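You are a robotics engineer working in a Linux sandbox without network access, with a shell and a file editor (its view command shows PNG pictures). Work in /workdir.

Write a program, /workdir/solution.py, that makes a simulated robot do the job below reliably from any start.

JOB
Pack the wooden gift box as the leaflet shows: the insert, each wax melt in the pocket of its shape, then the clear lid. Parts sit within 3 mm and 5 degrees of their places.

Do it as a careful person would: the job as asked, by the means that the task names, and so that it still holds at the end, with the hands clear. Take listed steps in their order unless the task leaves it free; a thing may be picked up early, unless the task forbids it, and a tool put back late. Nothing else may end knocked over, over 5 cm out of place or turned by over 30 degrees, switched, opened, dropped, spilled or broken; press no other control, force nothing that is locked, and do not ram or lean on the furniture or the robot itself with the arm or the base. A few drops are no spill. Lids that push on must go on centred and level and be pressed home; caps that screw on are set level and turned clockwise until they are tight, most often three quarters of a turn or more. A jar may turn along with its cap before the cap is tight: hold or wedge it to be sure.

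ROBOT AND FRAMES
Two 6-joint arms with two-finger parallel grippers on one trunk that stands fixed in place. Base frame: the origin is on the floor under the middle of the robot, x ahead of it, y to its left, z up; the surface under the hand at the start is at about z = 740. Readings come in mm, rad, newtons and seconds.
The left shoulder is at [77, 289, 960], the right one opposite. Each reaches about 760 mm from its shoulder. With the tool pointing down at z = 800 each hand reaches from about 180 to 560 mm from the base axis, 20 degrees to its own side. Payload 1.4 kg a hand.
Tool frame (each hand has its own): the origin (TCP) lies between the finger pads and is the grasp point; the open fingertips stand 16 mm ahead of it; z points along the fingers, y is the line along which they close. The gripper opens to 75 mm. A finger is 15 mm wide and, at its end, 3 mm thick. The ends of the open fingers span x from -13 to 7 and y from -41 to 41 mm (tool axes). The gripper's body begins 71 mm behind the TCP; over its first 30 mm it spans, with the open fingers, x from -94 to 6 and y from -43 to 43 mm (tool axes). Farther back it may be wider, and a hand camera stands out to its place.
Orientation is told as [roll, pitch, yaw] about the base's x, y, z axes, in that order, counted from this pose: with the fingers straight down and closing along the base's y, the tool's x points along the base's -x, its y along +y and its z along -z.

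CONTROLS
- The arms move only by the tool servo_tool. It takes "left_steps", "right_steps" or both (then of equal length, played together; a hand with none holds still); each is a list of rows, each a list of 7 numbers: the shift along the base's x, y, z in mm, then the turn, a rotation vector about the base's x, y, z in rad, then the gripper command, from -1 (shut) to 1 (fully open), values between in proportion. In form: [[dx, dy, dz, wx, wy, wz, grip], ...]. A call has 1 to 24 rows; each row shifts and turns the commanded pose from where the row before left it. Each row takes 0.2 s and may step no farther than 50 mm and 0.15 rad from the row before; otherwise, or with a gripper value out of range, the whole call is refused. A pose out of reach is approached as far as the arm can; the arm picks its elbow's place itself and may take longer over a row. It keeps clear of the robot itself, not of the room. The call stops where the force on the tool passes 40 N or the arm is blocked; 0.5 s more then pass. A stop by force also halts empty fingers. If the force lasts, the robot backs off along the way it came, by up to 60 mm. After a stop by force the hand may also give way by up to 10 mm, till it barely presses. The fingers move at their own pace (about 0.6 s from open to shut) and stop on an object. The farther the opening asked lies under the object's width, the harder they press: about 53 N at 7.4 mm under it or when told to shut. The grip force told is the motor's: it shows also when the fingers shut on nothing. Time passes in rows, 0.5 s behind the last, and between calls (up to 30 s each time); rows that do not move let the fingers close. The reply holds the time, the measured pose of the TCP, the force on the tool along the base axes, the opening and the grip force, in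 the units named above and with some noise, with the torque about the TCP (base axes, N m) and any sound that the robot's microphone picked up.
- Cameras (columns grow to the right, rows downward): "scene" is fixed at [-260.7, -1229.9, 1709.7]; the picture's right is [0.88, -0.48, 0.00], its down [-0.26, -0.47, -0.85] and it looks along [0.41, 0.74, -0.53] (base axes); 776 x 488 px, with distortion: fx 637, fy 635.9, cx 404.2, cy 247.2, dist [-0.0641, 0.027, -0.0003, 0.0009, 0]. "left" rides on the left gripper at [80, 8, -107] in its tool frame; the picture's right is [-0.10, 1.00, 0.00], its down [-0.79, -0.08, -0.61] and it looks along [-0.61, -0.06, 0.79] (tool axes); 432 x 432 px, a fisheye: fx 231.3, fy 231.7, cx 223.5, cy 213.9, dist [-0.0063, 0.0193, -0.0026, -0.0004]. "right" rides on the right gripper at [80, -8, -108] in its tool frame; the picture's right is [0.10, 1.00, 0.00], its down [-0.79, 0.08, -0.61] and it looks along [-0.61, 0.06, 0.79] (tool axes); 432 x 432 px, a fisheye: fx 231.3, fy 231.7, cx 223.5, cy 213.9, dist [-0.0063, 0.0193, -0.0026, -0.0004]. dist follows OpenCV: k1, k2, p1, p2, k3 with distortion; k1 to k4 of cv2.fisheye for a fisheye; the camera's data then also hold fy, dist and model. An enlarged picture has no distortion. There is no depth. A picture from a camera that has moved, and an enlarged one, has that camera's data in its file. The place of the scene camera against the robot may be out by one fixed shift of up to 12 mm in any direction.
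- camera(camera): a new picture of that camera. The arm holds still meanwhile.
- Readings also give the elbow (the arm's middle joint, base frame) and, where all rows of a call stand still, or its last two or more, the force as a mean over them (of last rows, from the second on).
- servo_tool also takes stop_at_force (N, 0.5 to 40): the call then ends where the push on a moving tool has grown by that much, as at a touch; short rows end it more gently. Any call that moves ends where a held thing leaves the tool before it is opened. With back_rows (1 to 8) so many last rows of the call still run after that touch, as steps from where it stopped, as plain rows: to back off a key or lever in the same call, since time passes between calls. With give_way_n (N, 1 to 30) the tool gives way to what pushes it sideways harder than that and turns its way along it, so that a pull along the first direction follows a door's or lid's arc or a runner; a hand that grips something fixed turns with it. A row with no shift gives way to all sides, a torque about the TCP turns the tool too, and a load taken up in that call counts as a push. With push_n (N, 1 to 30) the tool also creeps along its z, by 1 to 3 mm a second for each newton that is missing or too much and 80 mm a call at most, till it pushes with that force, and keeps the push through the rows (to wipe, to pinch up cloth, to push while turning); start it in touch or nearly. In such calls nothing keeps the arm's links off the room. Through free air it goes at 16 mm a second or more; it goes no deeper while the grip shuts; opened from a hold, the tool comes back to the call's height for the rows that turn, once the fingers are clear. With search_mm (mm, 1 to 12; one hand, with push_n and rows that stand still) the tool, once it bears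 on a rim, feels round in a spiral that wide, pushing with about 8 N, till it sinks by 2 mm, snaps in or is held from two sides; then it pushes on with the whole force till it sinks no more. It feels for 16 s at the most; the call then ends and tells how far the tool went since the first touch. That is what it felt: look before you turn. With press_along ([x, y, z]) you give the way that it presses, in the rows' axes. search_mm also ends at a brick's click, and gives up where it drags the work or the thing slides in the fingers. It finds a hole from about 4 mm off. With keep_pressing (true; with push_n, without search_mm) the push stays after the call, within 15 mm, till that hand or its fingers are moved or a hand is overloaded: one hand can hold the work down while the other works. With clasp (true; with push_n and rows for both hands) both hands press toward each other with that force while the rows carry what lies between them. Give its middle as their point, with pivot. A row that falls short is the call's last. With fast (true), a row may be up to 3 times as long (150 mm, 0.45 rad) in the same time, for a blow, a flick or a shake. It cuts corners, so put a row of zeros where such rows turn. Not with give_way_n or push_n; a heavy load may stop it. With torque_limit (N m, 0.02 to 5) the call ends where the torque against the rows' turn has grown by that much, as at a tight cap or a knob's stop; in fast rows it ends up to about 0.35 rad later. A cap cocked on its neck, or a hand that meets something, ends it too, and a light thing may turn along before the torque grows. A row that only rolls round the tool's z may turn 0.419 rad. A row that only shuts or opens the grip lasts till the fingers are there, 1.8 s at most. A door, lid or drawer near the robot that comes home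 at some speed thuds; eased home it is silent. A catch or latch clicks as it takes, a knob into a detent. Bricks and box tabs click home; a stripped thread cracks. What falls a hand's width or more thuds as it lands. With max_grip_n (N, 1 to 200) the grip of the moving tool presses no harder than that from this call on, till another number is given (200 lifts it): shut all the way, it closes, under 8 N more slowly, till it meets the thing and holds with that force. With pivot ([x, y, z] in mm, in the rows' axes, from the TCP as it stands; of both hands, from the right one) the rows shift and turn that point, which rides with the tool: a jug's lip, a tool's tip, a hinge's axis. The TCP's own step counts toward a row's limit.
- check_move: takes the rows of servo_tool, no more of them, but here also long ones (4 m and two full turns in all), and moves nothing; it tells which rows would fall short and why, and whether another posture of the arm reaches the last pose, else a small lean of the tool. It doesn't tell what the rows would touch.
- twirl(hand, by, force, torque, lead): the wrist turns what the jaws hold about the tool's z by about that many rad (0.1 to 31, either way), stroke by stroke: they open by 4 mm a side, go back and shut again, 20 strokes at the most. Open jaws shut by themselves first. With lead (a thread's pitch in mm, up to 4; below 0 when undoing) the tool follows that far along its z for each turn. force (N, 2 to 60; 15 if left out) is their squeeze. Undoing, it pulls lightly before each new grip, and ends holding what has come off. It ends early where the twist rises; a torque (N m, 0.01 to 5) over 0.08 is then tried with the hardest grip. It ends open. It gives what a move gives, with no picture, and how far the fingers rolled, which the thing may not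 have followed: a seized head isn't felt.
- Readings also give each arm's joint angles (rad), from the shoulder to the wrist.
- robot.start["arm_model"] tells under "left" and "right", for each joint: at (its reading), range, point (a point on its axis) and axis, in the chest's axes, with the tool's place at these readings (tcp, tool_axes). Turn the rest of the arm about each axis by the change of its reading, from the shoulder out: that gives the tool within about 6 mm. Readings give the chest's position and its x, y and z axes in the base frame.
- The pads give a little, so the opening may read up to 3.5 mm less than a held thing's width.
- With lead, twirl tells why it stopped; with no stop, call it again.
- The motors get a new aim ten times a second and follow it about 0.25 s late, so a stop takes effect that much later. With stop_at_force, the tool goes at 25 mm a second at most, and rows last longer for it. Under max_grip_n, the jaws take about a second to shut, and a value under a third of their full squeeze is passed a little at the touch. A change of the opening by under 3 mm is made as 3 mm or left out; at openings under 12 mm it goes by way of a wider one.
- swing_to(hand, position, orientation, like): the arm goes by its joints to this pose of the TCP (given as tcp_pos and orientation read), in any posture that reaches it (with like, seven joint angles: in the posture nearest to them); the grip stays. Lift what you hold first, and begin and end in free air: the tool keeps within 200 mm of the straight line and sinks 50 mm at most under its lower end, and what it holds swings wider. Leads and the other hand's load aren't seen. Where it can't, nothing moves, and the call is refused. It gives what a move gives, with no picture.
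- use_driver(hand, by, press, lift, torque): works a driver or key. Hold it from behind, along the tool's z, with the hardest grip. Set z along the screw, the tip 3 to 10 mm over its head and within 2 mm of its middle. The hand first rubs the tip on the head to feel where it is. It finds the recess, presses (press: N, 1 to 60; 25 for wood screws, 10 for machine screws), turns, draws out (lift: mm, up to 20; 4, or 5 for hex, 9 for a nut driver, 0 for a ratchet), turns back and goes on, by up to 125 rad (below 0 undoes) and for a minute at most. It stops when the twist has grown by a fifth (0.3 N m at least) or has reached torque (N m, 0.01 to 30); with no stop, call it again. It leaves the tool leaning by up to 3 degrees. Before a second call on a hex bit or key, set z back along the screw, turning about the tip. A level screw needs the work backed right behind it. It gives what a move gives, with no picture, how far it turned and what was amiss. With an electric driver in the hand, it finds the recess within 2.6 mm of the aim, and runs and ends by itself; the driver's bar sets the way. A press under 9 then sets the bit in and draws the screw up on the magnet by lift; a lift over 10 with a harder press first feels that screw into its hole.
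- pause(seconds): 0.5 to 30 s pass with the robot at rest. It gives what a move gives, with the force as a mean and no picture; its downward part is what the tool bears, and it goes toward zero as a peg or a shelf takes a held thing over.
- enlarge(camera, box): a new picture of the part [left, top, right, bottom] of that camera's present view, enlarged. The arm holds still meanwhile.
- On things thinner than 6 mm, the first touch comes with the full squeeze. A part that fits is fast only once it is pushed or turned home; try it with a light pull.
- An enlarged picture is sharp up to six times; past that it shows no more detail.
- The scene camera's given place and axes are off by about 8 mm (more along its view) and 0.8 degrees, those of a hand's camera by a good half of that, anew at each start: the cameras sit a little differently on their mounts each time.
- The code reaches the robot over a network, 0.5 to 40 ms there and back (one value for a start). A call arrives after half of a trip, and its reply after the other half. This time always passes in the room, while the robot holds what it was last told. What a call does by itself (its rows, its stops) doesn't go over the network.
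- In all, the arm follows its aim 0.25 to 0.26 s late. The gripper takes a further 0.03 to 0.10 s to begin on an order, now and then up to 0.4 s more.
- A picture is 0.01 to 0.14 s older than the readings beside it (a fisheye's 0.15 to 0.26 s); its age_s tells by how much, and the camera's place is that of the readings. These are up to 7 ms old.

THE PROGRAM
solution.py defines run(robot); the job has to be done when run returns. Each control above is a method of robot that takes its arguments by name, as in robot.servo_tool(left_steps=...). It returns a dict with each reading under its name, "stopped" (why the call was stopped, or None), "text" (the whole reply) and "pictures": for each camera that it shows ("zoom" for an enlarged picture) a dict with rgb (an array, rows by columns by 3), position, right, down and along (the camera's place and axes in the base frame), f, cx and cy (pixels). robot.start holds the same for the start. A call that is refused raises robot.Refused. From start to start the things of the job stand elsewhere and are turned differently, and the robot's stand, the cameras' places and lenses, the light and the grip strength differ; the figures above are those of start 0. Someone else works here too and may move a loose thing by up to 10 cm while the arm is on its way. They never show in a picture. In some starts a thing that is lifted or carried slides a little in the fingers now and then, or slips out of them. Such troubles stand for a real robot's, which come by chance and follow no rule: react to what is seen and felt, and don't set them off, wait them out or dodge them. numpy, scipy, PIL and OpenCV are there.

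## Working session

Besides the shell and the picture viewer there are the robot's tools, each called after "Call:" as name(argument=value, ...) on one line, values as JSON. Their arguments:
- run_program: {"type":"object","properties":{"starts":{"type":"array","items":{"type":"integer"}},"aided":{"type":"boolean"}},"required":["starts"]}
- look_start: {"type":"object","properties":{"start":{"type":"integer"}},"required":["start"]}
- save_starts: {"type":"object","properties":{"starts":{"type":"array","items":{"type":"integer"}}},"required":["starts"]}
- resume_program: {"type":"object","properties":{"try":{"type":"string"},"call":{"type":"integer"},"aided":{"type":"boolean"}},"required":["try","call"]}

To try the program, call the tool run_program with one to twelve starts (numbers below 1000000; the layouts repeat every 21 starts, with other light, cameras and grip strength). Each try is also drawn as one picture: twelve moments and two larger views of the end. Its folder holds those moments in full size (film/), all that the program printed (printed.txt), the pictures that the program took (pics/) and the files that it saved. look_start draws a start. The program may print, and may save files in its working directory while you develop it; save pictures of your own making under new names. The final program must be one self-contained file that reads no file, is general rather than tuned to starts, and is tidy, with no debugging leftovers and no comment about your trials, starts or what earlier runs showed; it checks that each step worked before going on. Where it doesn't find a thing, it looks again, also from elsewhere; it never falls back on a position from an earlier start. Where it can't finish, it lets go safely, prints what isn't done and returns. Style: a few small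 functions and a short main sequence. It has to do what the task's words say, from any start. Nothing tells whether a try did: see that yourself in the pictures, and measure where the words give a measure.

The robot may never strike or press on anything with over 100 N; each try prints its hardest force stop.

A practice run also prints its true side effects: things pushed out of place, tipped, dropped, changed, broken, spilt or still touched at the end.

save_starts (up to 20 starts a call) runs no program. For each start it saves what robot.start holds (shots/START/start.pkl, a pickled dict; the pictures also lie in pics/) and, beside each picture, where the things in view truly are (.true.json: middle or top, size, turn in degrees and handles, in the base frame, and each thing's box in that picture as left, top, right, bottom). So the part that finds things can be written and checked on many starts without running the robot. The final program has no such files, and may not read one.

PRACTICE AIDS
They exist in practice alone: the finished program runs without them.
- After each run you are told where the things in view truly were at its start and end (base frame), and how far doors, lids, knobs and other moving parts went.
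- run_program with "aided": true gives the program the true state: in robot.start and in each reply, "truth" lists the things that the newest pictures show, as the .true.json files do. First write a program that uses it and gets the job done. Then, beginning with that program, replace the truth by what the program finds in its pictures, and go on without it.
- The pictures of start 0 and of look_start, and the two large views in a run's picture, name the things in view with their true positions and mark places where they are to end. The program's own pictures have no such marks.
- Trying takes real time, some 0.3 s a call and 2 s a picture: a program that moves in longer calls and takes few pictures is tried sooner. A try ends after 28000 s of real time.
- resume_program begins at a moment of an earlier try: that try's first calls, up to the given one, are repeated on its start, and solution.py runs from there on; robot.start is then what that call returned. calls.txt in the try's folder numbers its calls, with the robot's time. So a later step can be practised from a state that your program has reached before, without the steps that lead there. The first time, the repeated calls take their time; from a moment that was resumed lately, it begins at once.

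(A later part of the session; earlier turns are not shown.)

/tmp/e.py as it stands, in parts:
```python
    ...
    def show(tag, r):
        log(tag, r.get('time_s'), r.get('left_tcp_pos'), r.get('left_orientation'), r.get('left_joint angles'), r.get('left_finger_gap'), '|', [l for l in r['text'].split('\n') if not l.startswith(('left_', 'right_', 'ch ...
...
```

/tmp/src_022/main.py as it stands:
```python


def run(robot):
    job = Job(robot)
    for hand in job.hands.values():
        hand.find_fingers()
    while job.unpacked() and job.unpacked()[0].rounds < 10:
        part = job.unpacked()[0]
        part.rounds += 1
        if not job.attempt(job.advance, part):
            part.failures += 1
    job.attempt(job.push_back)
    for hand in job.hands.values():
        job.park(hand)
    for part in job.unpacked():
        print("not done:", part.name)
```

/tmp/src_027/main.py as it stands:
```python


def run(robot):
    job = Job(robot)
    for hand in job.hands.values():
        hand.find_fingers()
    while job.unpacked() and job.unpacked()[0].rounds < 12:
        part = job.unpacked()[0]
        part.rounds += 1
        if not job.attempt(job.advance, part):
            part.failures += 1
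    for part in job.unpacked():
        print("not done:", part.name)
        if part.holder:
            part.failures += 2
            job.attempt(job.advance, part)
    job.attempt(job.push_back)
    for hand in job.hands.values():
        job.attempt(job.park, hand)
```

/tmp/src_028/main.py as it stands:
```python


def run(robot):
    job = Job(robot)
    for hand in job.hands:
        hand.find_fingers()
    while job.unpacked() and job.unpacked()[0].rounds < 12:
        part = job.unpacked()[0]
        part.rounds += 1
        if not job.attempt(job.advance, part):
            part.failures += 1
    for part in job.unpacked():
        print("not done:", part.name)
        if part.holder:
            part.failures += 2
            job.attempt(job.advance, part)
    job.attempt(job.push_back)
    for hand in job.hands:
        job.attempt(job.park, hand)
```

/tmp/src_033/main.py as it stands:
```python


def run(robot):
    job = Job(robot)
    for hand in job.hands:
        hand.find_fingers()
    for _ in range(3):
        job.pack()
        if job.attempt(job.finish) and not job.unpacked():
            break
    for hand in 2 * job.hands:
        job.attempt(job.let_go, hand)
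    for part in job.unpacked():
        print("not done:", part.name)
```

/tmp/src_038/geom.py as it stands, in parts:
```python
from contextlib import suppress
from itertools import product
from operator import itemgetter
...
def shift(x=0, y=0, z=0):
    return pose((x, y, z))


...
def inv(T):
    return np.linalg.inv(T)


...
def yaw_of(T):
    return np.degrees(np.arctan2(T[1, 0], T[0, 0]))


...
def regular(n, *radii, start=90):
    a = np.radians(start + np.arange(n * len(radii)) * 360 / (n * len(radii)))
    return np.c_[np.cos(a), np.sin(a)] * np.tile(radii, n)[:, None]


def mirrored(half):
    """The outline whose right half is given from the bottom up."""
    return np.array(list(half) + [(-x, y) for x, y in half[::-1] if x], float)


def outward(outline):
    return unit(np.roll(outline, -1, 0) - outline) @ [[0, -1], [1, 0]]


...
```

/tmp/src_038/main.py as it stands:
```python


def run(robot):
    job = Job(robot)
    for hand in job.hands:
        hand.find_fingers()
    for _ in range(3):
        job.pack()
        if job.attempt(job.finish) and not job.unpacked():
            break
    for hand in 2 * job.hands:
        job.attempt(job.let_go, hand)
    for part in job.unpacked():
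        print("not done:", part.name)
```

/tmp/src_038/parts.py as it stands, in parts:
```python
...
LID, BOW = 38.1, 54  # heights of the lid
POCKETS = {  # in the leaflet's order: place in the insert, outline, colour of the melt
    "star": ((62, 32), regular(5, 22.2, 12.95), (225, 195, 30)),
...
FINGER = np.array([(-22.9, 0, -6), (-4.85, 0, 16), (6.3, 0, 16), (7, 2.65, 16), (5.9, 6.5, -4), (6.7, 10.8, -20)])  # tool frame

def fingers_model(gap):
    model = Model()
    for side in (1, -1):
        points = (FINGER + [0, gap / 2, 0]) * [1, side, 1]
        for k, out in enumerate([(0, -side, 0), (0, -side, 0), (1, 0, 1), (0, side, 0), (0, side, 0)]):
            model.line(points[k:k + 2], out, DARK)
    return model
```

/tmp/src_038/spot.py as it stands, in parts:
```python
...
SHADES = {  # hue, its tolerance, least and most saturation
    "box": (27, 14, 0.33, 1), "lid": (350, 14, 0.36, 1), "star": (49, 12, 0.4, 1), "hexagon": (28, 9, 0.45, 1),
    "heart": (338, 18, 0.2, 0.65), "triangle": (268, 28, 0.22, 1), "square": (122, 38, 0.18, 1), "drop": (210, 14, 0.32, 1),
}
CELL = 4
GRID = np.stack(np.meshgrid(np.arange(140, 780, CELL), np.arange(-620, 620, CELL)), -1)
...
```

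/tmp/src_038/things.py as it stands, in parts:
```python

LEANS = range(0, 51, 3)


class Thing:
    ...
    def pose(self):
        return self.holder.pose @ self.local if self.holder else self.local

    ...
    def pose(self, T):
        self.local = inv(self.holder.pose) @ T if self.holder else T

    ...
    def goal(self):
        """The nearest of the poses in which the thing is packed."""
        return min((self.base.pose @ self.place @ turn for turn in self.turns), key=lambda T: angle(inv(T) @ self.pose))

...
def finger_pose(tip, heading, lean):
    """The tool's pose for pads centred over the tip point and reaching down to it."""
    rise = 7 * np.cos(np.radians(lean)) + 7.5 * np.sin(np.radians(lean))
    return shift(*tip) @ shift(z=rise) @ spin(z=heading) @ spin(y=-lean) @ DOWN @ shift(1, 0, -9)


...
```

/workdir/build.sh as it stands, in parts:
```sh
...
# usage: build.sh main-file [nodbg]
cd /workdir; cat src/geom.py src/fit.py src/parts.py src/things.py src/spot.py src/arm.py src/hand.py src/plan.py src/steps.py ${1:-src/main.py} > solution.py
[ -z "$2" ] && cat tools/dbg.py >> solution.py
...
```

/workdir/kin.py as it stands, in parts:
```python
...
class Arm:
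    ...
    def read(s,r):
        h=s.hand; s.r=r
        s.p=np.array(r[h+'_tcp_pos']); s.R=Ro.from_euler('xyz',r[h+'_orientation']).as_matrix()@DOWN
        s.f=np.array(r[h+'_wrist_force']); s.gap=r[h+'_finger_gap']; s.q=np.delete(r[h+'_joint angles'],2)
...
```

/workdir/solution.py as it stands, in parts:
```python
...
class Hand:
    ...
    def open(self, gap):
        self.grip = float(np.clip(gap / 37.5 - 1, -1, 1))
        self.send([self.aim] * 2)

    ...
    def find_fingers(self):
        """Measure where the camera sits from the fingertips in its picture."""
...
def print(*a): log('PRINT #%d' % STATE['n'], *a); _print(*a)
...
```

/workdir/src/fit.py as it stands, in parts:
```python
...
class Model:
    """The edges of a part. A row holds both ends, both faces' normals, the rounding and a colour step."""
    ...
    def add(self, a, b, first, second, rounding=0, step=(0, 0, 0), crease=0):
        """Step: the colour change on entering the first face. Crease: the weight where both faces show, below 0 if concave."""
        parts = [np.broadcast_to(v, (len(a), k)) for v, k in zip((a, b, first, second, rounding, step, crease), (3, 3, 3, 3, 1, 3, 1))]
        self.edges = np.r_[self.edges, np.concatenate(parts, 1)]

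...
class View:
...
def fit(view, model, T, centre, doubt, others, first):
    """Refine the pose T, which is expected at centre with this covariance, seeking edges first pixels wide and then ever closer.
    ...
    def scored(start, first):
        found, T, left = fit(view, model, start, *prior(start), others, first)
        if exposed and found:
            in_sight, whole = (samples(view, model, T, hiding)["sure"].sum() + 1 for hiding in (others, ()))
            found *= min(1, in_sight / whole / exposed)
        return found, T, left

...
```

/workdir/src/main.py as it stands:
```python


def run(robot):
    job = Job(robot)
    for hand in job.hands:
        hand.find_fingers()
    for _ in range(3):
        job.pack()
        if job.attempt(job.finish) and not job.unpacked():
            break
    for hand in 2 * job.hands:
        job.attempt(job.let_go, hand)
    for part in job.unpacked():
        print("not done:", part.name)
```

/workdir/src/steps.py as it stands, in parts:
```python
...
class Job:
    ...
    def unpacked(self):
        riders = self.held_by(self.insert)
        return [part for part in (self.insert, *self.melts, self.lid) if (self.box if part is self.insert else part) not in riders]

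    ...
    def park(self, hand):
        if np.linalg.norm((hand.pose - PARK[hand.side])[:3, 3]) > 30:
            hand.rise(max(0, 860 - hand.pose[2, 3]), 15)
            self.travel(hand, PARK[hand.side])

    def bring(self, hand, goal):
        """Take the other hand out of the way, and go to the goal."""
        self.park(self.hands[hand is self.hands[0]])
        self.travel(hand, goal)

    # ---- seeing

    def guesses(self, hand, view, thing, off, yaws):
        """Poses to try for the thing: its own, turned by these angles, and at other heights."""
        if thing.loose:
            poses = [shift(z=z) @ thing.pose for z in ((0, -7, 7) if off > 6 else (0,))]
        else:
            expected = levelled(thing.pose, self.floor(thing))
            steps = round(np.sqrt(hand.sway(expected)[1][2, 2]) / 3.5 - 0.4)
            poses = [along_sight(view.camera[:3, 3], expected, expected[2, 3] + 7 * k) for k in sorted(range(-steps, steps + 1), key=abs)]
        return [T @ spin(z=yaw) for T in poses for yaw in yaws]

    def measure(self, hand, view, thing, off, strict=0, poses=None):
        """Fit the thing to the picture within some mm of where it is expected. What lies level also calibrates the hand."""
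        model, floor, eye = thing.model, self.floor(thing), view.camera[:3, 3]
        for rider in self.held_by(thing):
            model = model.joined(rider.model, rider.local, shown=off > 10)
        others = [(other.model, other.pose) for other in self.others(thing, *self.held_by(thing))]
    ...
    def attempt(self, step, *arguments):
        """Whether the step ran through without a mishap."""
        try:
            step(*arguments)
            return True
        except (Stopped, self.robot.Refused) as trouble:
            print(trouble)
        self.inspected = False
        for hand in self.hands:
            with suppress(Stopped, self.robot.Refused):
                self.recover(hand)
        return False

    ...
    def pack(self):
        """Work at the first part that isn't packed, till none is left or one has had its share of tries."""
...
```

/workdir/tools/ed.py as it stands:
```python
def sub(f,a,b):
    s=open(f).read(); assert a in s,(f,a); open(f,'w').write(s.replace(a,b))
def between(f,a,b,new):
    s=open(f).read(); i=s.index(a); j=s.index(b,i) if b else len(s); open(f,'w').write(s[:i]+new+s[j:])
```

```bash
cd /workdir && grep -n -B22 -A12 '!!STOP' runs/038_start58/log.txt | grep -v swoop | head -120 | cut -c1-220; grep -c 'STOP' runs/03*/log.txt | tr '\n' ' '
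```

```text
8-  #11 star FAIL 0.48(9) f1134 [388. 152. 740.] yaw 0.0 tilt 0.0 true [388.0, 155.0] z740.0 yaw -65.0 tilt 0
9-  #12 hexagon ok 0.90(4) f1374 [454.7 101.4 739. ] yaw 26.1 tilt 0.1 true [454.0, 103.0] z740.0 yaw -156.0 tilt 0
10-  #13 heart FAIL 0.37(4) f1493 [512. 500. 740.] yaw 0.0 tilt 0.0 true [350.0, 299.0] z740.0 yaw 126.0 tilt 0
11-  #14 heart FAIL 0.30(4) f1611 [536. 520. 740.] yaw 0.0 tilt 0.0 true [350.0, 299.0] z740.0 yaw 126.0 tilt 0
12-  #15 heart ok 0.90(4) f926 [344.  293.8 739.2] yaw 128.0 tilt 0.1 true [350.0, 299.0] z740.0 yaw 126.0 tilt 0
13-  #16 triangle ok 0.94(4) f1172 [409.2 235.  739.6] yaw 46.5 tilt 0.1 true [416.0, 239.0] z740.0 yaw -75.0 tilt 0
14-  #17 square ok 0.99(4) f964 [348.9  60.2 739.3] yaw 12.1 tilt 0.1 true [348.0, 65.0] z740.0 yaw -80.0 tilt 0
15-  #18 drop ok 0.99(4) f911 [346.2  -4.5 739.2] yaw -72.0 tilt 0.1 true [345.0, 2.0] z740.0 yaw -74.0 tilt 0
16-SURVEY #18 lost ['star', 'heart'] left [  0.   17.1  -1.9  13.  -55.4 -15.5]
17-  travel l [ 3.9 -2.4  1.8] stretch 380
18-  #21 star ok 0.82(9) f1421 [389.  155.5 739.2] yaw 8.6 tilt 0.1 true [388.0, 155.0] z740.0 yaw -65.0 tilt 0
19-  #22 heart ok 0.91(4) f1374 [347.1 299.3 740.7] yaw 127.1 tilt 0.0 true [350.0, 299.0] z740.0 yaw 126.0 tilt 0
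20-SURVEY #22 lost [] left [  0.   18.5  -2.   11.6 -59.7  -7.9]
21- plan right width 31 lean 0 head 87>-0 via [449.3 -93.  740. ] yaw -90.0 tilt 0.0
22-PICK #22 t22 right insert  
23-  travel l [-0.7  0.5  4.3] stretch 334
24-  travel r [3.6 3.1 2. ] stretch 414
25-  #30 insert ok 0.88(4) f293 [ 462.8 -106.8  739.8] yaw -7.8 tilt 0.0 true [463.0, -106.0] z740.0 yaw -5.0 tilt 0
26-  settle x3 [-1.4 -0.5 -0.9] 0.4deg F [1.  0.5 2.2]
27-  #34 insert ok 0.89(2) f288 [ 462.3 -106.9  740. ] yaw -7.7 tilt 0.0 true [463.0, -106.0] z740.0 yaw -5.0 tilt 0
28-  settle x1 [0.4 0.4 0.4] 0.3deg F [0.5 0.1 4.2]
29-  #36 insert ok 0.83(7) f230 [ 462.5 -106.9  740. ] yaw -7.7 tilt 0.0 true [463.0, -106.0] z740.0 yaw -5.0 tilt 0
30:   !!STOP stopped in row 1 (right hand): the force on the tool passed its limit at 40 N (the readings are from after the stop); the commanded pose is now the measured one
31-PRINT #37 stopped in row 1 (right hand): the force on the tool passed its limit at 40 N (the readings are from after the stop); the commanded pose is now the measured one
32-RECOVER #37 t48 left
33-RECOVER #39 t50 right
34- plan right width 4 lean 0 head -8>-90 via [469.3 -93.  740. ] yaw -90.0 tilt 0.0
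35-PICK #43 t56 right insert  
36-  travel r [ 1.3  0.6 11. ] stretch 467
37-  #48 insert ok 0.87(4) f314 [ 464.2 -103.5  739. ] yaw -7.4 tilt 0.1 true [464.0, -106.0] z740.0 yaw -5.0 tilt 0
38-  settle x3 [0.1 0.2 0.2] 0.1deg F [ 5.7  2.2 -1.7]
39-  #52 insert ok 0.91(2) f316 [ 463.3 -103.4  739.9] yaw -7.4 tilt 0.2 true [464.0, -106.0] z740.0 yaw -5.0 tilt 0
40-  settle x5 [ 0.1 -0.8 -2. ] 0.2deg F [ 8.   4.1 -2.2]
41-  #58 insert ok 0.91(2) f290 [ 463.7 -103.7  739.6] yaw -7.3 tilt 0.0 true [464.0, -106.0] z740.0 yaw -5.0 tilt 0
42-  settle x3 [0.3 0.6 0.4] 0.2deg F [ 3.3  1.6 -2.5]
runs/030_start21/log.txt:0 runs/030_start22/log.txt:0 runs/030_start23/log.txt:0 runs/030_start25/log.txt:0 runs/030_start26/log.txt:0 runs/030_start28/log.txt:2 runs/030_start31/log.txt:0 runs/030_start33/log.txt:0 runs/031_start25/log.txt:0 runs/032_start43/log.txt:0 runs/032_start45/log.txt:0 runs/032_start46/log.txt:0 runs/032_start51/log.txt:0 runs/033_start43/log.txt:0 runs/033_start45/log.txt:0 runs/033_start51/log.txt:2 runs/033_start52/log.txt:0 runs/034_start43/log.txt:0 runs/034_start52/log.txt:0 runs/034_start53/log.txt:0 runs/034_start54/log.txt:1 runs/035_start54/log.txt:0 runs/036_start54/log.txt:2 runs/037_start43/log.txt:0 runs/037_start53/log.txt:0 runs/037_start54/log.txt:0 runs/037_start58/log.txt:0 runs/037_start59/log.txt:0 runs/037_start61/log.txt:0 runs/038_start58/log.txt:1 runs/038_start61/log.txt:0 runs/038_start63/log.txt:0 runs/038_start68/log.txt:0 runs/038_start69/log.txt:0 runs/038_start72/log.txt:0 
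```

```bash
cd /workdir && for f in runs/030_start28 runs/033_start51 runs/034_start54; do echo == $f; grep -B4 '!!STOP' $f/log.txt | cut -c1-200; done; grep -h "plan.*width 31" runs/03*/log.txt | wc -l; cat tools/sum.py | head -30
```

```text
== runs/030_start28
  shut gap 29.8 53.7
  #94 insert ok 0.68(7) f230 [ 591.1 -247.2  759.7] yaw -13.4 tilt 0.9 true [590.0, -249.0] z760.0 yaw -14.0 tilt 1
 plan right width 30 lean 36 head 76>-1 
PUT_IN #94 t144 right insert 
   !!STOP stopped in row 7 (right hand): the held thing left the tool; the commanded pose is now the measured one
--
  shut gap 33.2 21.0
  #250 heart ok 0.92(2) f1243 [401.2 166.6 764.1] yaw -141.5 tilt 0.5 true [401.0, 169.0] z766.0 yaw -140.0 tilt 0
 plan left width 33 lean 45 head -81>-29 via [399.2 149.8 740. ] yaw -90.0 tilt 0.0
PUT_DOWN #250 t414 left heart 
   !!STOP stopped in row 7 (left hand): the held thing left the tool; the commanded pose is now the measured one
== runs/033_start51
  shut gap 30.4 45.0
  #104 insert ok 0.81(7) f230 [ 444.1 -120.7  771.3] yaw -38.4 tilt 8.5 true [443.0, -124.0] z759.0 yaw -40.0 tilt 8
 plan right width 30 lean 27 head 54>1 
PUT_IN #104 t147 right insert 
   !!STOP stopped in row 7 (right hand): the held thing left the tool; the commanded pose is now the measured one
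--
  shut gap 17.5 36.5
  #880 lid ok 0.88(2) f230 [460.5 316.4 759.2] yaw -166.3 tilt 1.0 true [461.0, 316.0] z760.0 yaw 14.0 tilt 1
 plan left width 18 lean 14 head 13>-91 
PUT_IN #880 t1366 left lid 
   !!STOP stopped in row 6 (left hand): the held thing left the tool; the commanded pose is now the measured one
== runs/034_start54
  shut gap 30.4 45.5
  #49 insert ok 0.75(7) f230 [ 512.1 -291.4  757.4] yaw -14.2 tilt 0.9 true [513.0, -292.0] z757.0 yaw -14.0 tilt 1
 plan right width 30 lean 24 head 76>-0 
PUT_IN #49 t70 right insert 
   !!STOP stopped in row 6 (right hand): the held thing left the tool; the commanded pose is now the measured one
63
"""sum.py RUN : a compact story of each log"""
import sys,glob,re
for d in sorted(glob.glob(f'/workdir/runs/{sys.argv[1]}*')):
    try: L=open(d+'/log.txt').read().split('\n')
    except Exception: print(d,'no log'); continue
    out=[]
    for i,l in enumerate(L):
        w=l.split()
        if l.startswith('PICK'): out.append('\n '+w[4][:4]+w[1]+w[3][0].upper())
        elif l.startswith('PUT_IN'): out.append('in')
        elif l.startswith('PUT_DOWN'): out.append('down')
        elif l.startswith('PUT_ASIDE'): out.append('ASIDE')
        elif l.startswith('LEAVE'): out.append('leave')
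        elif l.startswith(('SHOVE','INSPECT')): out.append('\n '+w[0].lower()+w[1])
        elif l.startswith('PRINT'): out.append('<'+' '.join(w[1:])[:70]+'>')
        elif l.startswith('SURVEY'): out.append('S')
        elif l.startswith(('END','Traceback')): out.append('\n '+l)
        elif l.startswith('   !!') and 'STOP' not in l: out.append('{'+l[6:60]+'}')
        elif 'swoop [0 0 0 0 0 0]' in l and float(l.split(']')[1].split()[0])>0:
            m=[x for x in L[i:i+9] if 'misfit' in x][:1]
            if m: out.append('(%s %s)'%(m[0].split()[1],m[0].split()[3]))
    print(d.split('/')[-1],' '.join(out))
```

```bash
cd /workdir && ./build.sh src/main.py nodbg && python3 - <<'E'
import ast,re,collections
s=open('solution.py').read(); t=ast.parse(s)
defs=[n.name for n in ast.walk(t) if isinstance(n,(ast.FunctionDef,ast.ClassDef))]
for n in t.body:
    if isinstance(n,ast.Assign):
        for x in n.targets:
            defs+=[y.id for y in ast.walk(x) if isinstance(y,ast.Name)]
uses=collections.Counter([n.id for n in ast.walk(t) if isinstance(n,ast.Name) and isinstance(n.ctx,ast.Load)]+[n.attr for n in ast.walk(t) if isinstance(n,ast.Attribute) and isinstance(n.ctx,ast.Load)])
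print('unused',[d for d in defs if not uses[d] and not d.startswith('__')])
attrs={n.attr for n in ast.walk(t) if isinstance(n,ast.Attribute) and isinstance(n.ctx,ast.Store)}
print('attrs unused',[a for a in attrs if not uses[a]])
for f in ast.walk(t):
    if isinstance(f,ast.FunctionDef):
        loads={n.id for n in ast.walk(f) if isinstance(n,ast.Name) and isinstance(n.ctx,ast.Load)}
        st={n.id for n in ast.walk(f) if isinstance(n,ast.Name) and isinstance(n.ctx,ast.Store)}|{a.arg for a in f.args.args}
        u=st-loads-{'_','self'}
        if u: print(f.name,'unused locals',u)
L=s.split('\n'); print(len(L),'lines; >140:',[(i+1,len(l)) for i,l in enumerate(L) if len(l)>140]); print(sum(len(l)>120 for l in L),'over 120')
print(len([d for d in ast.walk(t) if isinstance(d,ast.FunctionDef)]),'functions; longest',sorted([(f.end_lineno-f.lineno+1,f.name) for f in ast.walk(t) if isinstance(f,ast.FunctionDef)])[-6:])
E
grep -h '^fingers' runs/03*/log.txt | awk '{print $3}' | sort -n | head -8 | tr '\n' ' '; which black yapf autopep8 flake8 pyflakes
```

```text
unused []
attrs unused []
1438 lines; >140: [(358, 142), (516, 142), (871, 144), (983, 142)]
67 over 120
157 functions; longest [(22, 'fit'), (22, 'put_aside'), (22, 'shove'), (22, 'slide'), (23, 'measure'), (25, 'plan')]
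0.67 0.79 0.79 0.82 0.82 0.82 0.83 0.83 which: no black in (/usr/local/sbin:/usr/local/bin:/usr/sbin:/usr/bin:/sbin:/bin)
which: no yapf in (/usr/local/sbin:/usr/local/bin:/usr/sbin:/usr/bin:/sbin:/bin)
which: no autopep8 in (/usr/local/sbin:/usr/local/bin:/usr/sbin:/usr/bin:/sbin:/bin)
which: no flake8 in (/usr/local/sbin:/usr/local/bin:/usr/sbin:/usr/bin:/sbin:/bin)
which: no pyflakes in (/usr/local/sbin:/usr/local/bin:/usr/sbin:/usr/bin:/sbin:/bin)
```

```bash
cd /workdir && cp -r src /tmp/src_pre_tidy && cat > src/main.py <<'E'


def run(robot):
    job = Job(robot)
    job.attempt(job.prepare)
    for _ in range(3):
        job.pack()
        finished = job.attempt(job.finish) and not job.unpacked()
        if finished:
            break
    for hand in 2 * job.hands:
        job.attempt(job.let_go, hand)
    if not finished:
        print("not done:", ", ".join(part.name for part in job.unpacked()) or "the last check of the box")
E
PYTHONPATH=tools python3 - <<'E'
from ed import *
sub('src/geom.py','from contextlib import suppress\n','''"""Packs the gift box: the insert, the six wax melts in the leaflet's order, then the lid.

Each part is spotted by its colour in a hand camera and measured by fitting its edges. The hand takes it, by way of a
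free spot if the arm can't turn it far enough, lines it up over its place by eye and lets go once it has entered.
A step that goes wrong raises Stopped and is begun again from what the cameras then show.
"""
from contextlib import suppress
''')
f='src/steps.py'
sub(f,'''    # ---- seeing

''','''    # ---- seeing

    def prepare(self):
        """Measure where both cameras sit, from elsewhere if the fingers don't show well."""
        for hand in self.hands:
            if not hand.find_fingers():
                self.park(hand)
                hand.find_fingers()

''')
sub(f,'''        except (Stopped, self.robot.Refused) as trouble:
''','''        except (Stopped, ValueError, self.robot.Refused) as trouble:
''')
E
./build.sh src/main.py nodbg && cp solution.py /tmp/before_wrap.py && for f in geom fit parts things spot arm hand plan steps; do awk -v f=$f 'length>120{print f":"NR}' src/$f.py; done | tr '\n' ' '
```

```text
fit:13 fit:14 fit:38 fit:54 fit:73 fit:97 fit:116 fit:142 fit:170 fit:222 fit:236 parts:3 parts:14 parts:17 parts:80 things:44 things:63 things:83 spot:7 spot:12 spot:40 spot:46 spot:69 spot:77 spot:87 arm:14 arm:15 arm:31 hand:9 hand:22 hand:23 hand:80 hand:107 hand:109 hand:132 hand:180 hand:189 hand:195 hand:222 hand:224 hand:228 plan:12 plan:27 plan:38 plan:39 plan:44 plan:47 plan:52 plan:63 plan:66 plan:86 steps:7 steps:9 steps:22 steps:33 steps:82 steps:86 steps:91 steps:127 steps:135 steps:176 steps:185 steps:232 steps:255 steps:258 steps:281 steps:283 
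```

```bash
cd /workdir && cat > tools/wrap.py <<'E'
import tokenize,io,sys
RANK={'for':0,'if':1,'else':1,'or':1,'and':2,',':1,'+':3,'-':3,'&':3,'*':4,'/':4,'@':4}
def once(text,skip):
    L=text.split('\n'); toks=list(tokenize.generate_tokens(io.StringIO(text).readline)); stack=[]; cands={}
    prev=None
    for t in toks:
        row,col=t.start
        if t.type==tokenize.OP and t.string in ')]}': stack.pop()
        if stack and t.string in RANK and t.type in (tokenize.OP,tokenize.NAME):
            line=L[row-1]; binary=line[col-1]==' ' and line[t.end[1]:t.end[1]+1]==' '
            if t.string==',' or binary:
                cut=t.end[1] if t.string==',' else col
                a,b=line[:cut].rstrip(),' '*stack[-1]+line[cut:].lstrip()
                if len(a)<=120 and len(b)<=120 and line[cut:].strip() and len(a.strip())>25 and len(b.strip())>12 and not b.strip().startswith('#'):
                    cands.setdefault(row,[]).append(((len(stack),RANK[t.string],-cut),a,b))
        if t.type==tokenize.OP and t.string in '([{': stack.append(t.end[1])
    for i,l in enumerate(L):
        if len(l)>120 and l not in skip:
            c=sorted(cands.get(i+1,[]))
            if c and c[0][0][0]<=2 and c[0][0][1]<=3 and len(c[0][2])-len(c[0][2].lstrip())<50:
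                L[i:i+1]=c[0][1:]; print(c[0][1]+'\n'+c[0][2]); return '\n'.join(L)
            skip.add(l)
for f in 'geom fit parts things spot arm hand plan steps'.split():
    p=f'src/{f}.py'; s=open(p).read(); skip=set()
    while True:
        n=once(s,skip)
        if not n: break
        s=n
    open(p,'w').write(s)
E
python3 tools/wrap.py; echo ======; for f in geom fit parts things spot arm hand plan steps; do awk -v f=$f 'length>120{print f": "$0}' src/$f.py; done
```

```text
        parts = [np.broadcast_to(v, (len(a), k))
                 for v, k in zip((a, b, first, second, rounding, step, crease), (3, 3, 3, 3, 1, 3, 1))]
        self.add(at_height(core, low + 2)[convex], at_height(core, high - 2)[convex], n[convex],
                 np.roll(n, 1, 0)[convex], rounding, step)
        return (far & (along < 1) & (across >= 0) & (across <= 1) & (z > self.walls[:, 4])
                & (z < self.walls[:, 5])).any(1)
        self.blocked = cv2.morphologyEx((self.rgb.max(2) < 10).astype(np.uint8), cv2.MORPH_OPEN,
                                        np.ones((11, 11), np.uint8))
        return cv2.remap(self.blurred[blur], pixels[..., 0], pixels[..., 1], cv2.INTER_LINEAR,
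                         borderMode=cv2.BORDER_REPLICATE)
    return dict(index=index, share=share, point=point, pixel=pixel, normal=normal, weight=worth, sure=weight,
                step=unit(e[index, 13:16]))
        result = max([result, *(scored(result[1] @ shift(*step), first / 2) for step in regular(5, 1.4))],
                     key=itemgetter(0))
    "drop": ((-62, -32), mirrored([(4.57, -18.81), (12.15, -13.65), (15.49, -5.13), (13.47, 3.69), (0, 23.69)]),
             (100, 160, 225)),
FINGER = np.array([(-22.9, 0, -6), (-4.85, 0, 16), (6.3, 0, 16), (7, 2.65, 16), (5.9, 6.5, -4),
                   (6.7, 10.8, -20)])  # tool frame
        return [np.maximum((p[..., :2] @ outward(outline).T - (outline * outward(outline)).sum(1)).max(-1),
                           p[..., 2] - top)
        return aside < 5.5 and high < (4.5 if self.name == "lid"
                                       else 2.8) and abs(yaw_of(inv(self.goal()) @ self.pose)) < degrees
    return [(frame @ finger_pose(tip, heading + flip, lean), width) for tip, heading, width in pinches
            for flip in (0, 180) for lean in LEANS]
    "heart": (338, 18, 0.2, 0.65), "triangle": (268, 28, 0.22, 1), "square": (122, 38, 0.18, 1),
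          "drop": (210, 14, 0.32, 1),
        patches = cv2.morphologyEx((strength > share * strength.max()).astype(np.uint8), cv2.MORPH_OPEN,
                                   np.ones((7, 7)))
    shoulder = np.arctan2(out,
                          up) - np.arccos(np.clip((UPPER ** 2 + span ** 2 - FORE ** 2) / (2 * UPPER * span), -1, 1))
    finger = np.array([(6.5, 0, 16), (-5, 0, 16), (6.5, 3, 16), (-5, 3, 16), (6.5, 5, 6), (-13, 4, 6), (6.5, 7, -4),
                       (-22, 0, -4),
                       (6.5, 11, -20), (-35, 6, -20), (6.5, 0, -71), (6.5, 32, -71), (-40, 32, -71),
                       (-80, 0, -71)]) + [0, gap / 2, 0]
        position, orientation, like = (list(reply[f"{self.side}_{key}"])
                                       for key in ("tcp_pos", "orientation", "joint angles"))
            cv2.fillConvexPoly(view.blocked,
                               cv2.convexHull(view.pixels(apply(self.pose, points)).round().astype(np.int32)), 1)
    return np.array([d.min(-1) for thing in things for d in thing.distances(points)]
                    + [np.full(points.shape[:-2], 999)])
    cost = grip_costs(hands, grips, [base @ part.place @ turn for turn in part.turns],
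                      [thing for thing in others if thing.name != "box"])
    poses = np.array([shift(box_x + x, box_y + y, TABLE) @ spin(z=yaw) for x in xs for y in ys
                      for yaw in range(0, 360, 15)])
        grips, start = part.grips, grip_costs(hands, part.grips, [part.pose],
                                              others)[0] + part.tried.repeat(len(LEANS), 1)
    cost = start + end_costs(hands, part, grips, part.base.pose,
                             others) + (300 if isinstance(part.holder, Hand) and part.failures > 1 else 0)
    poses = np.array([shift(*point[:2], TABLE + 15) @ spin(y=-lean) @ DOWN @ shift(-20, 0, -115)
                      for lean in range(10, 46, 5)])
            for spots in ([(460, 170, 10), (330, 170, 0)],
                          [(520, 140, 24), (480, 300, 10), (330, 300, 0), (400, 30, 5)])
        return [thing for thing in self.things
                if thing not in parts and not thing.lost and not getattr(thing.holder, "lost", False)]
        return [part for part in (self.insert, *self.melts, self.lid)
                if (self.box if part is self.insert else part) not in riders]
            poses = [along_sight(view.camera[:3, 3], expected, expected[2, 3] + 7 * k)
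                     for k in sorted(range(-steps, steps + 1), key=abs)]
        poses = poses or self.guesses(hand, view, thing, off,
                                      np.array([0, -1, 1, -2, 2]) * off * (0.12 if thing.large else 0.5))
======
fit:         """Step: the colour change on entering the first face. Crease: the weight where both faces show, below 0 if concave."""
fit:         """Whether a top face lies between each point and the eye. The model's own points may lie in a pocket of that face."""
fit:     """Refine the pose T, which is expected at centre with this covariance, seeking edges first pixels wide and then ever closer.
fit:     """The best fit at the first pose or near any of them; prior gives the centre and covariance for a fit that begins at a pose.
parts: # ---------------------------------------------------------------- the parts (each has its origin in the middle of its foot)
parts:     "heart": ((-62, 32), mirrored([(0, -19.3), (12.8, -6.6), (19.05, 4), (17.4, 12.7), (9.65, 17.1), (4, 15.3), (0, 11.6)]), (225, 130, 170)),
spot:                                         for way in np.linspace(0, 360, 1 + int(35 * np.sin(np.radians(tilt))), endpoint=False)],
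spot:     return seen & (np.abs(wrap(hue - shade)) <= tolerance) & (saturation >= pale) & (saturation <= strong) & (value > 0.1)
spot:     seen = view.shows(pixels.reshape(-1, 2)).reshape(GRID.shape[:2]) & (np.linalg.norm(GRID - view.camera[:2, 3], axis=-1) < 420)
spot:     """The poses in which the melt best fills a bundle of rays. Outlines are compared by how far they reach in each direction."""
spot:     misses = ((seen - scale * expected) @ centred).std(1) * distance + (np.abs(middles[:, 2] - TABLE - 25) - 25).clip(0) / 20
arm:     return (shift(60, 300 * SIDE[side], 960) @ spin(z=q[0]) @ shift(20) @ spin(y=q[1]) @ shift(z=UPPER) @ spin(y=q[2] - 90)
arm:             @ shift(245, 0, 60) @ spin(y=q[3]) @ shift(WRIST) @ spin(z=q[4]) @ spin(x=q[5]) @ shift(HAND, 0, -CRANK) @ spin(y=90))
hand: OFFSETS, DOUBT = np.array([0, 10, 3, 0, 0, 0]) / 1000, np.diag([9, 10, 10, 45, 25, 35]) ** 2 / 1e6  # of the joints, as expected
hand:         turn = np.linalg.norm(rotvec(B @ inv(A))) if straight else np.abs(b - a) @ [1, 0, 0, 0, 1, 1] + abs((b - a)[1:4].sum())
hand:         """Set the commanded pose to where the tool is. It isn't known after a row that fell short, nor after a stop of either hand."""
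hand:         """The change of the fewest joints that brings the held part to the goal, and how much nearer than by the shoulder alone."""
hand:         maps = cv2.fisheye.initUndistortRectifyMap(lens, np.array(picture["dist"], float), np.eye(3), flat, (3 * f, int(1.7 * f)), cv2.CV_32FC1)
hand:         pixels = self.lens["f"] * np.arctan(np.linalg.norm(ends, axis=1))[:, None] * unit(ends) + [self.lens["cx"], self.lens["cy"]]
hand:         """How the joints' offsets show in the tilt and height of a thing that lies level, and the covariance of these."""
hand:         J = jacobian(lambda change: stand(self.offsets + change) @ tool_pose(self.side, self.links + change) @ local)[LEVEL]
hand:         """Correct the offsets by a thing that lies level at this height, seen with this covariance; gives its corrected pose."""
plan:     """The cost of holding a part, by its pose, the arm and the grip; it rises where the others are in the hand's way."""
plan:     """The same for the part in its place on this base, by the way round that it goes in. Held by its rib, the insert would hide the box."""
plan:     """Poses in front of the box or beside it in which the part and the fingers have room, and the cost of going by way of them."""
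plan:     cost = 1.5 + ((need - room).clip(0) / 5) ** 2 + (beyond.clip(0) / 15) ** 2 + moved.mean(1) / 400 + 5 * (moved.max(1) < 15)
steps: HOOKS = {  # where the fingertips draw the box, and their gap, till this part is in: behind the rim, in its pocket, behind the rib
steps:         """Fit the thing to the picture within some mm of where it is expected. What lies level also calibrates the hand."""
steps:         """Whether a close look shows the whole thing somewhere about its present pose, and not its picture on the leaflet."""
steps:         on_table = (14 if self.over_insert(thing) else -5) < z - TABLE < 70 and (not self.ground or x < self.ground[0] + 115)
steps:         """Look at the filled box from above: measure how it lies round the insert, and see that every melt sits, or else the lid."""
steps:                 thing.local = levelled(along_sight(apply(inv(self.insert.pose), view.camera[:3, 3]), thing.local, -FLOOR), -FLOOR)
steps:         """Take the part, unless it is held, to a free spot. A melt that stood on its side is tipped there, so that it falls flat."""
steps:         """Whether the other thing lies so close to a melt that has fallen on the table that the fingers don't get round this."""
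steps:         awkward = tilt_of(part.pose) > 15 or grip_costs(self.hands, part.grips, [part.pose], self.others(part)).min() > 20
steps:         """Correct by the joints' readings and check by eye, till the part hovers right. The bias shifts it along the line of sight."""
steps:             mouth = shift(*bias * unit((part.pose - hand.pose @ hand.mount)[:3, 3] * [1, 1, 0])) @ part.goal() @ shift(z=part.depth - 2)
```

```bash
cd /workdir && PYTHONPATH=tools python3 - <<'E'
from ed import *
f='src/fit.py'
sub(f,'''"""Step: the colour change on entering the first face. Crease: the weight where both faces show, below 0 if concave."""''',
'''"""Step: the colour change into the first face. Crease: the weight where both faces show, below 0 if concave."""''')
sub(f,'''"""Whether a top face lies between each point and the eye. The model's own points may lie in a pocket of that face."""''',
'''"""Whether a top face lies between each point and the eye. The model's own points may lie in a pocket of it."""''')
sub(f,'''"""Refine the pose T, which is expected at centre with this covariance, seeking edges first pixels wide and then ever closer.

    Gives the share of edges found, the pose and its covariance."""''',
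'''"""Refine the pose T, which is expected at centre with this covariance.

    Edges are sought first pixels wide, then ever closer. Gives the share found, the pose and its covariance."""''')
sub(f,'''"""The best fit at the first pose or near any of them; prior gives the centre and covariance for a fit that begins at a pose.

    A fit counts''','''"""The best fit at the first pose or near any of them.

    Prior gives the centre and covariance for a fit that begins at a pose.
    A fit counts''')
sub(f,'''        return (far & (along < 1) & (across >= 0) & (across <= 1) & (z > self.walls[:, 4])
                & (z < self.walls[:, 5])).any(1)
''','''        within = (across >= 0) & (across <= 1) & (z > self.walls[:, 4]) & (z < self.walls[:, 5])
        return (far & (along < 1) & within).any(1)
''')
sub(f,'''        self.blocked = cv2.morphologyEx((self.rgb.max(2) < 10).astype(np.uint8), cv2.MORPH_OPEN,
                                        np.ones((11, 11), np.uint8))
''','''        black = (self.rgb.max(2) < 10).astype(np.uint8)
        self.blocked = cv2.morphologyEx(black, cv2.MORPH_OPEN, np.ones((11, 11), np.uint8))
''')
sub(f,'''        result = max([result, *(scored(result[1] @ shift(*step), first / 2) for step in regular(5, 1.4))],
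                     key=itemgetter(0))
''','''        nearby = [scored(result[1] @ shift(*step), first / 2) for step in regular(5, 1.4)]
        result = max([result, *nearby], key=itemgetter(0))
''')
f='src/parts.py'
sub(f,'the parts (each has its origin in the middle of its foot)','the parts (origin: the middle of the foot)')
sub(f,'''    "heart": ((-62, 32), mirrored([(0, -19.3), (12.8, -6.6), (19.05, 4), (17.4, 12.7), (9.65, 17.1), (4, 15.3), (0, 11.6)]), (225, 130, 170)),
''','''    "heart": ((-62, 32), HEART, (225, 130, 170)),
''')
sub(f,'''    "drop": ((-62, -32), mirrored([(4.57, -18.81), (12.15, -13.65), (15.49, -5.13), (13.47, 3.69), (0, 23.69)]),
             (100, 160, 225)),
''','''    "drop": ((-62, -32), DROP, (100, 160, 225)),
''')
sub(f,'''POCKETS = {''','''HEART = mirrored([(0, -19.3), (12.8, -6.6), (19.05, 4), (17.4, 12.7), (9.65, 17.1), (4, 15.3), (0, 11.6)])
DROP = mirrored([(4.57, -18.81), (12.15, -13.65), (15.49, -5.13), (13.47, 3.69), (0, 23.69)])
POCKETS = {''')
sub(f,'''FINGER = np.array([(-22.9, 0, -6), (-4.85, 0, 16), (6.3, 0, 16), (7, 2.65, 16), (5.9, 6.5, -4),
                   (6.7, 10.8, -20)])  # tool frame


def fingers_model(gap):
    model = Model()
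    for side in (1, -1):
        points = (FINGER + [0, gap / 2, 0]) * [1, side, 1]
''','''def fingers_model(gap):
    """The fingers' outline as the hand's camera sees it, in the tool frame."""
    finger = np.array([(-22.9, 0, -6), (-4.85, 0, 16), (6.3, 0, 16), (7, 2.65, 16), (5.9, 6.5, -4), (6.7, 10.8, -20)])
    model = Model()
    for side in (1, -1):
        points = (finger + [0, gap / 2, 0]) * [1, side, 1]
''')
f='src/things.py'
sub(f,'''

LEANS = range''','''

# ---------------------------------------------------------------- the things of the job and ways to pinch them

LEANS = range''')
sub(f,'''        return [np.maximum((p[..., :2] @ outward(outline).T - (outline * outward(outline)).sum(1)).max(-1),
                           p[..., 2] - top)
                for outline, top in self.solids]
''','''        sideways = [p[..., :2] @ outward(edge).T - (edge * outward(edge)).sum(1) for edge, _ in self.solids]
        return [np.maximum(off.max(-1), p[..., 2] - top) for off, (_, top) in zip(sideways, self.solids)]
''')
sub(f,'''        return aside < 5.5 and high < (4.5 if self.name == "lid"
                                       else 2.8) and abs(yaw_of(inv(self.goal()) @ self.pose)) < degrees
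''','''        turned = abs(yaw_of(inv(self.goal()) @ self.pose))
        return aside < 5.5 and high < (4.5 if self.name == "lid" else 2.8) and turned < degrees
''')
sub(f,'''    return [(frame @ finger_pose(tip, heading + flip, lean), width) for tip, heading, width in pinches
            for flip in (0, 180) for lean in LEANS]
''','''    return [(frame @ finger_pose(tip, heading + flip, lean), width)
            for tip, heading, width in pinches for flip in (0, 180) for lean in LEANS]
''')
f='src/spot.py'
between(f,'    "box": (27, 14, 0.33, 1)','}\nCELL','''    "box": (27, 14, 0.33, 1), "lid": (350, 14, 0.36, 1),
    "star": (49, 12, 0.4, 1), "hexagon": (28, 9, 0.45, 1), "heart": (338, 18, 0.2, 0.65),
    "triangle": (268, 28, 0.22, 1), "square": (122, 38, 0.18, 1), "drop": (210, 14, 0.32, 1),
''')
E
sed -n 1,16p src/spot.py; cat tools/ed.py
```

```text
# ---------------------------------------------------------------- spotting things by colour and size

SHADES = {  # hue, its tolerance, least and most saturation
    "box": (27, 14, 0.33, 1), "lid": (350, 14, 0.36, 1),
    "star": (49, 12, 0.4, 1), "hexagon": (28, 9, 0.45, 1), "heart": (338, 18, 0.2, 0.65),
    "triangle": (268, 28, 0.22, 1), "square": (122, 38, 0.18, 1), "drop": (210, 14, 0.32, 1),
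}
CELL = 4
GRID = np.stack(np.meshgrid(np.arange(140, 780, CELL), np.arange(-620, 620, CELL)), -1)
ATTITUDES = Rotation.from_euler("ZXZ", [(way, tilt, yaw - way) for tilt in range(0, 91, 10) for yaw in range(0, 360, 10)
                                        for way in np.linspace(0, 360, 1 + int(35 * np.sin(np.radians(tilt))), endpoint=False)],
                                degrees=True).as_matrix()


def sub(f,a,b):
    s=open(f).read(); assert a in s,(f,a); open(f,'w').write(s.replace(a,b))
def between(f,a,b,new):
    s=open(f).read(); i=s.index(a); j=s.index(b,i) if b else len(s); open(f,'w').write(s[:i]+new+s[j:])
```

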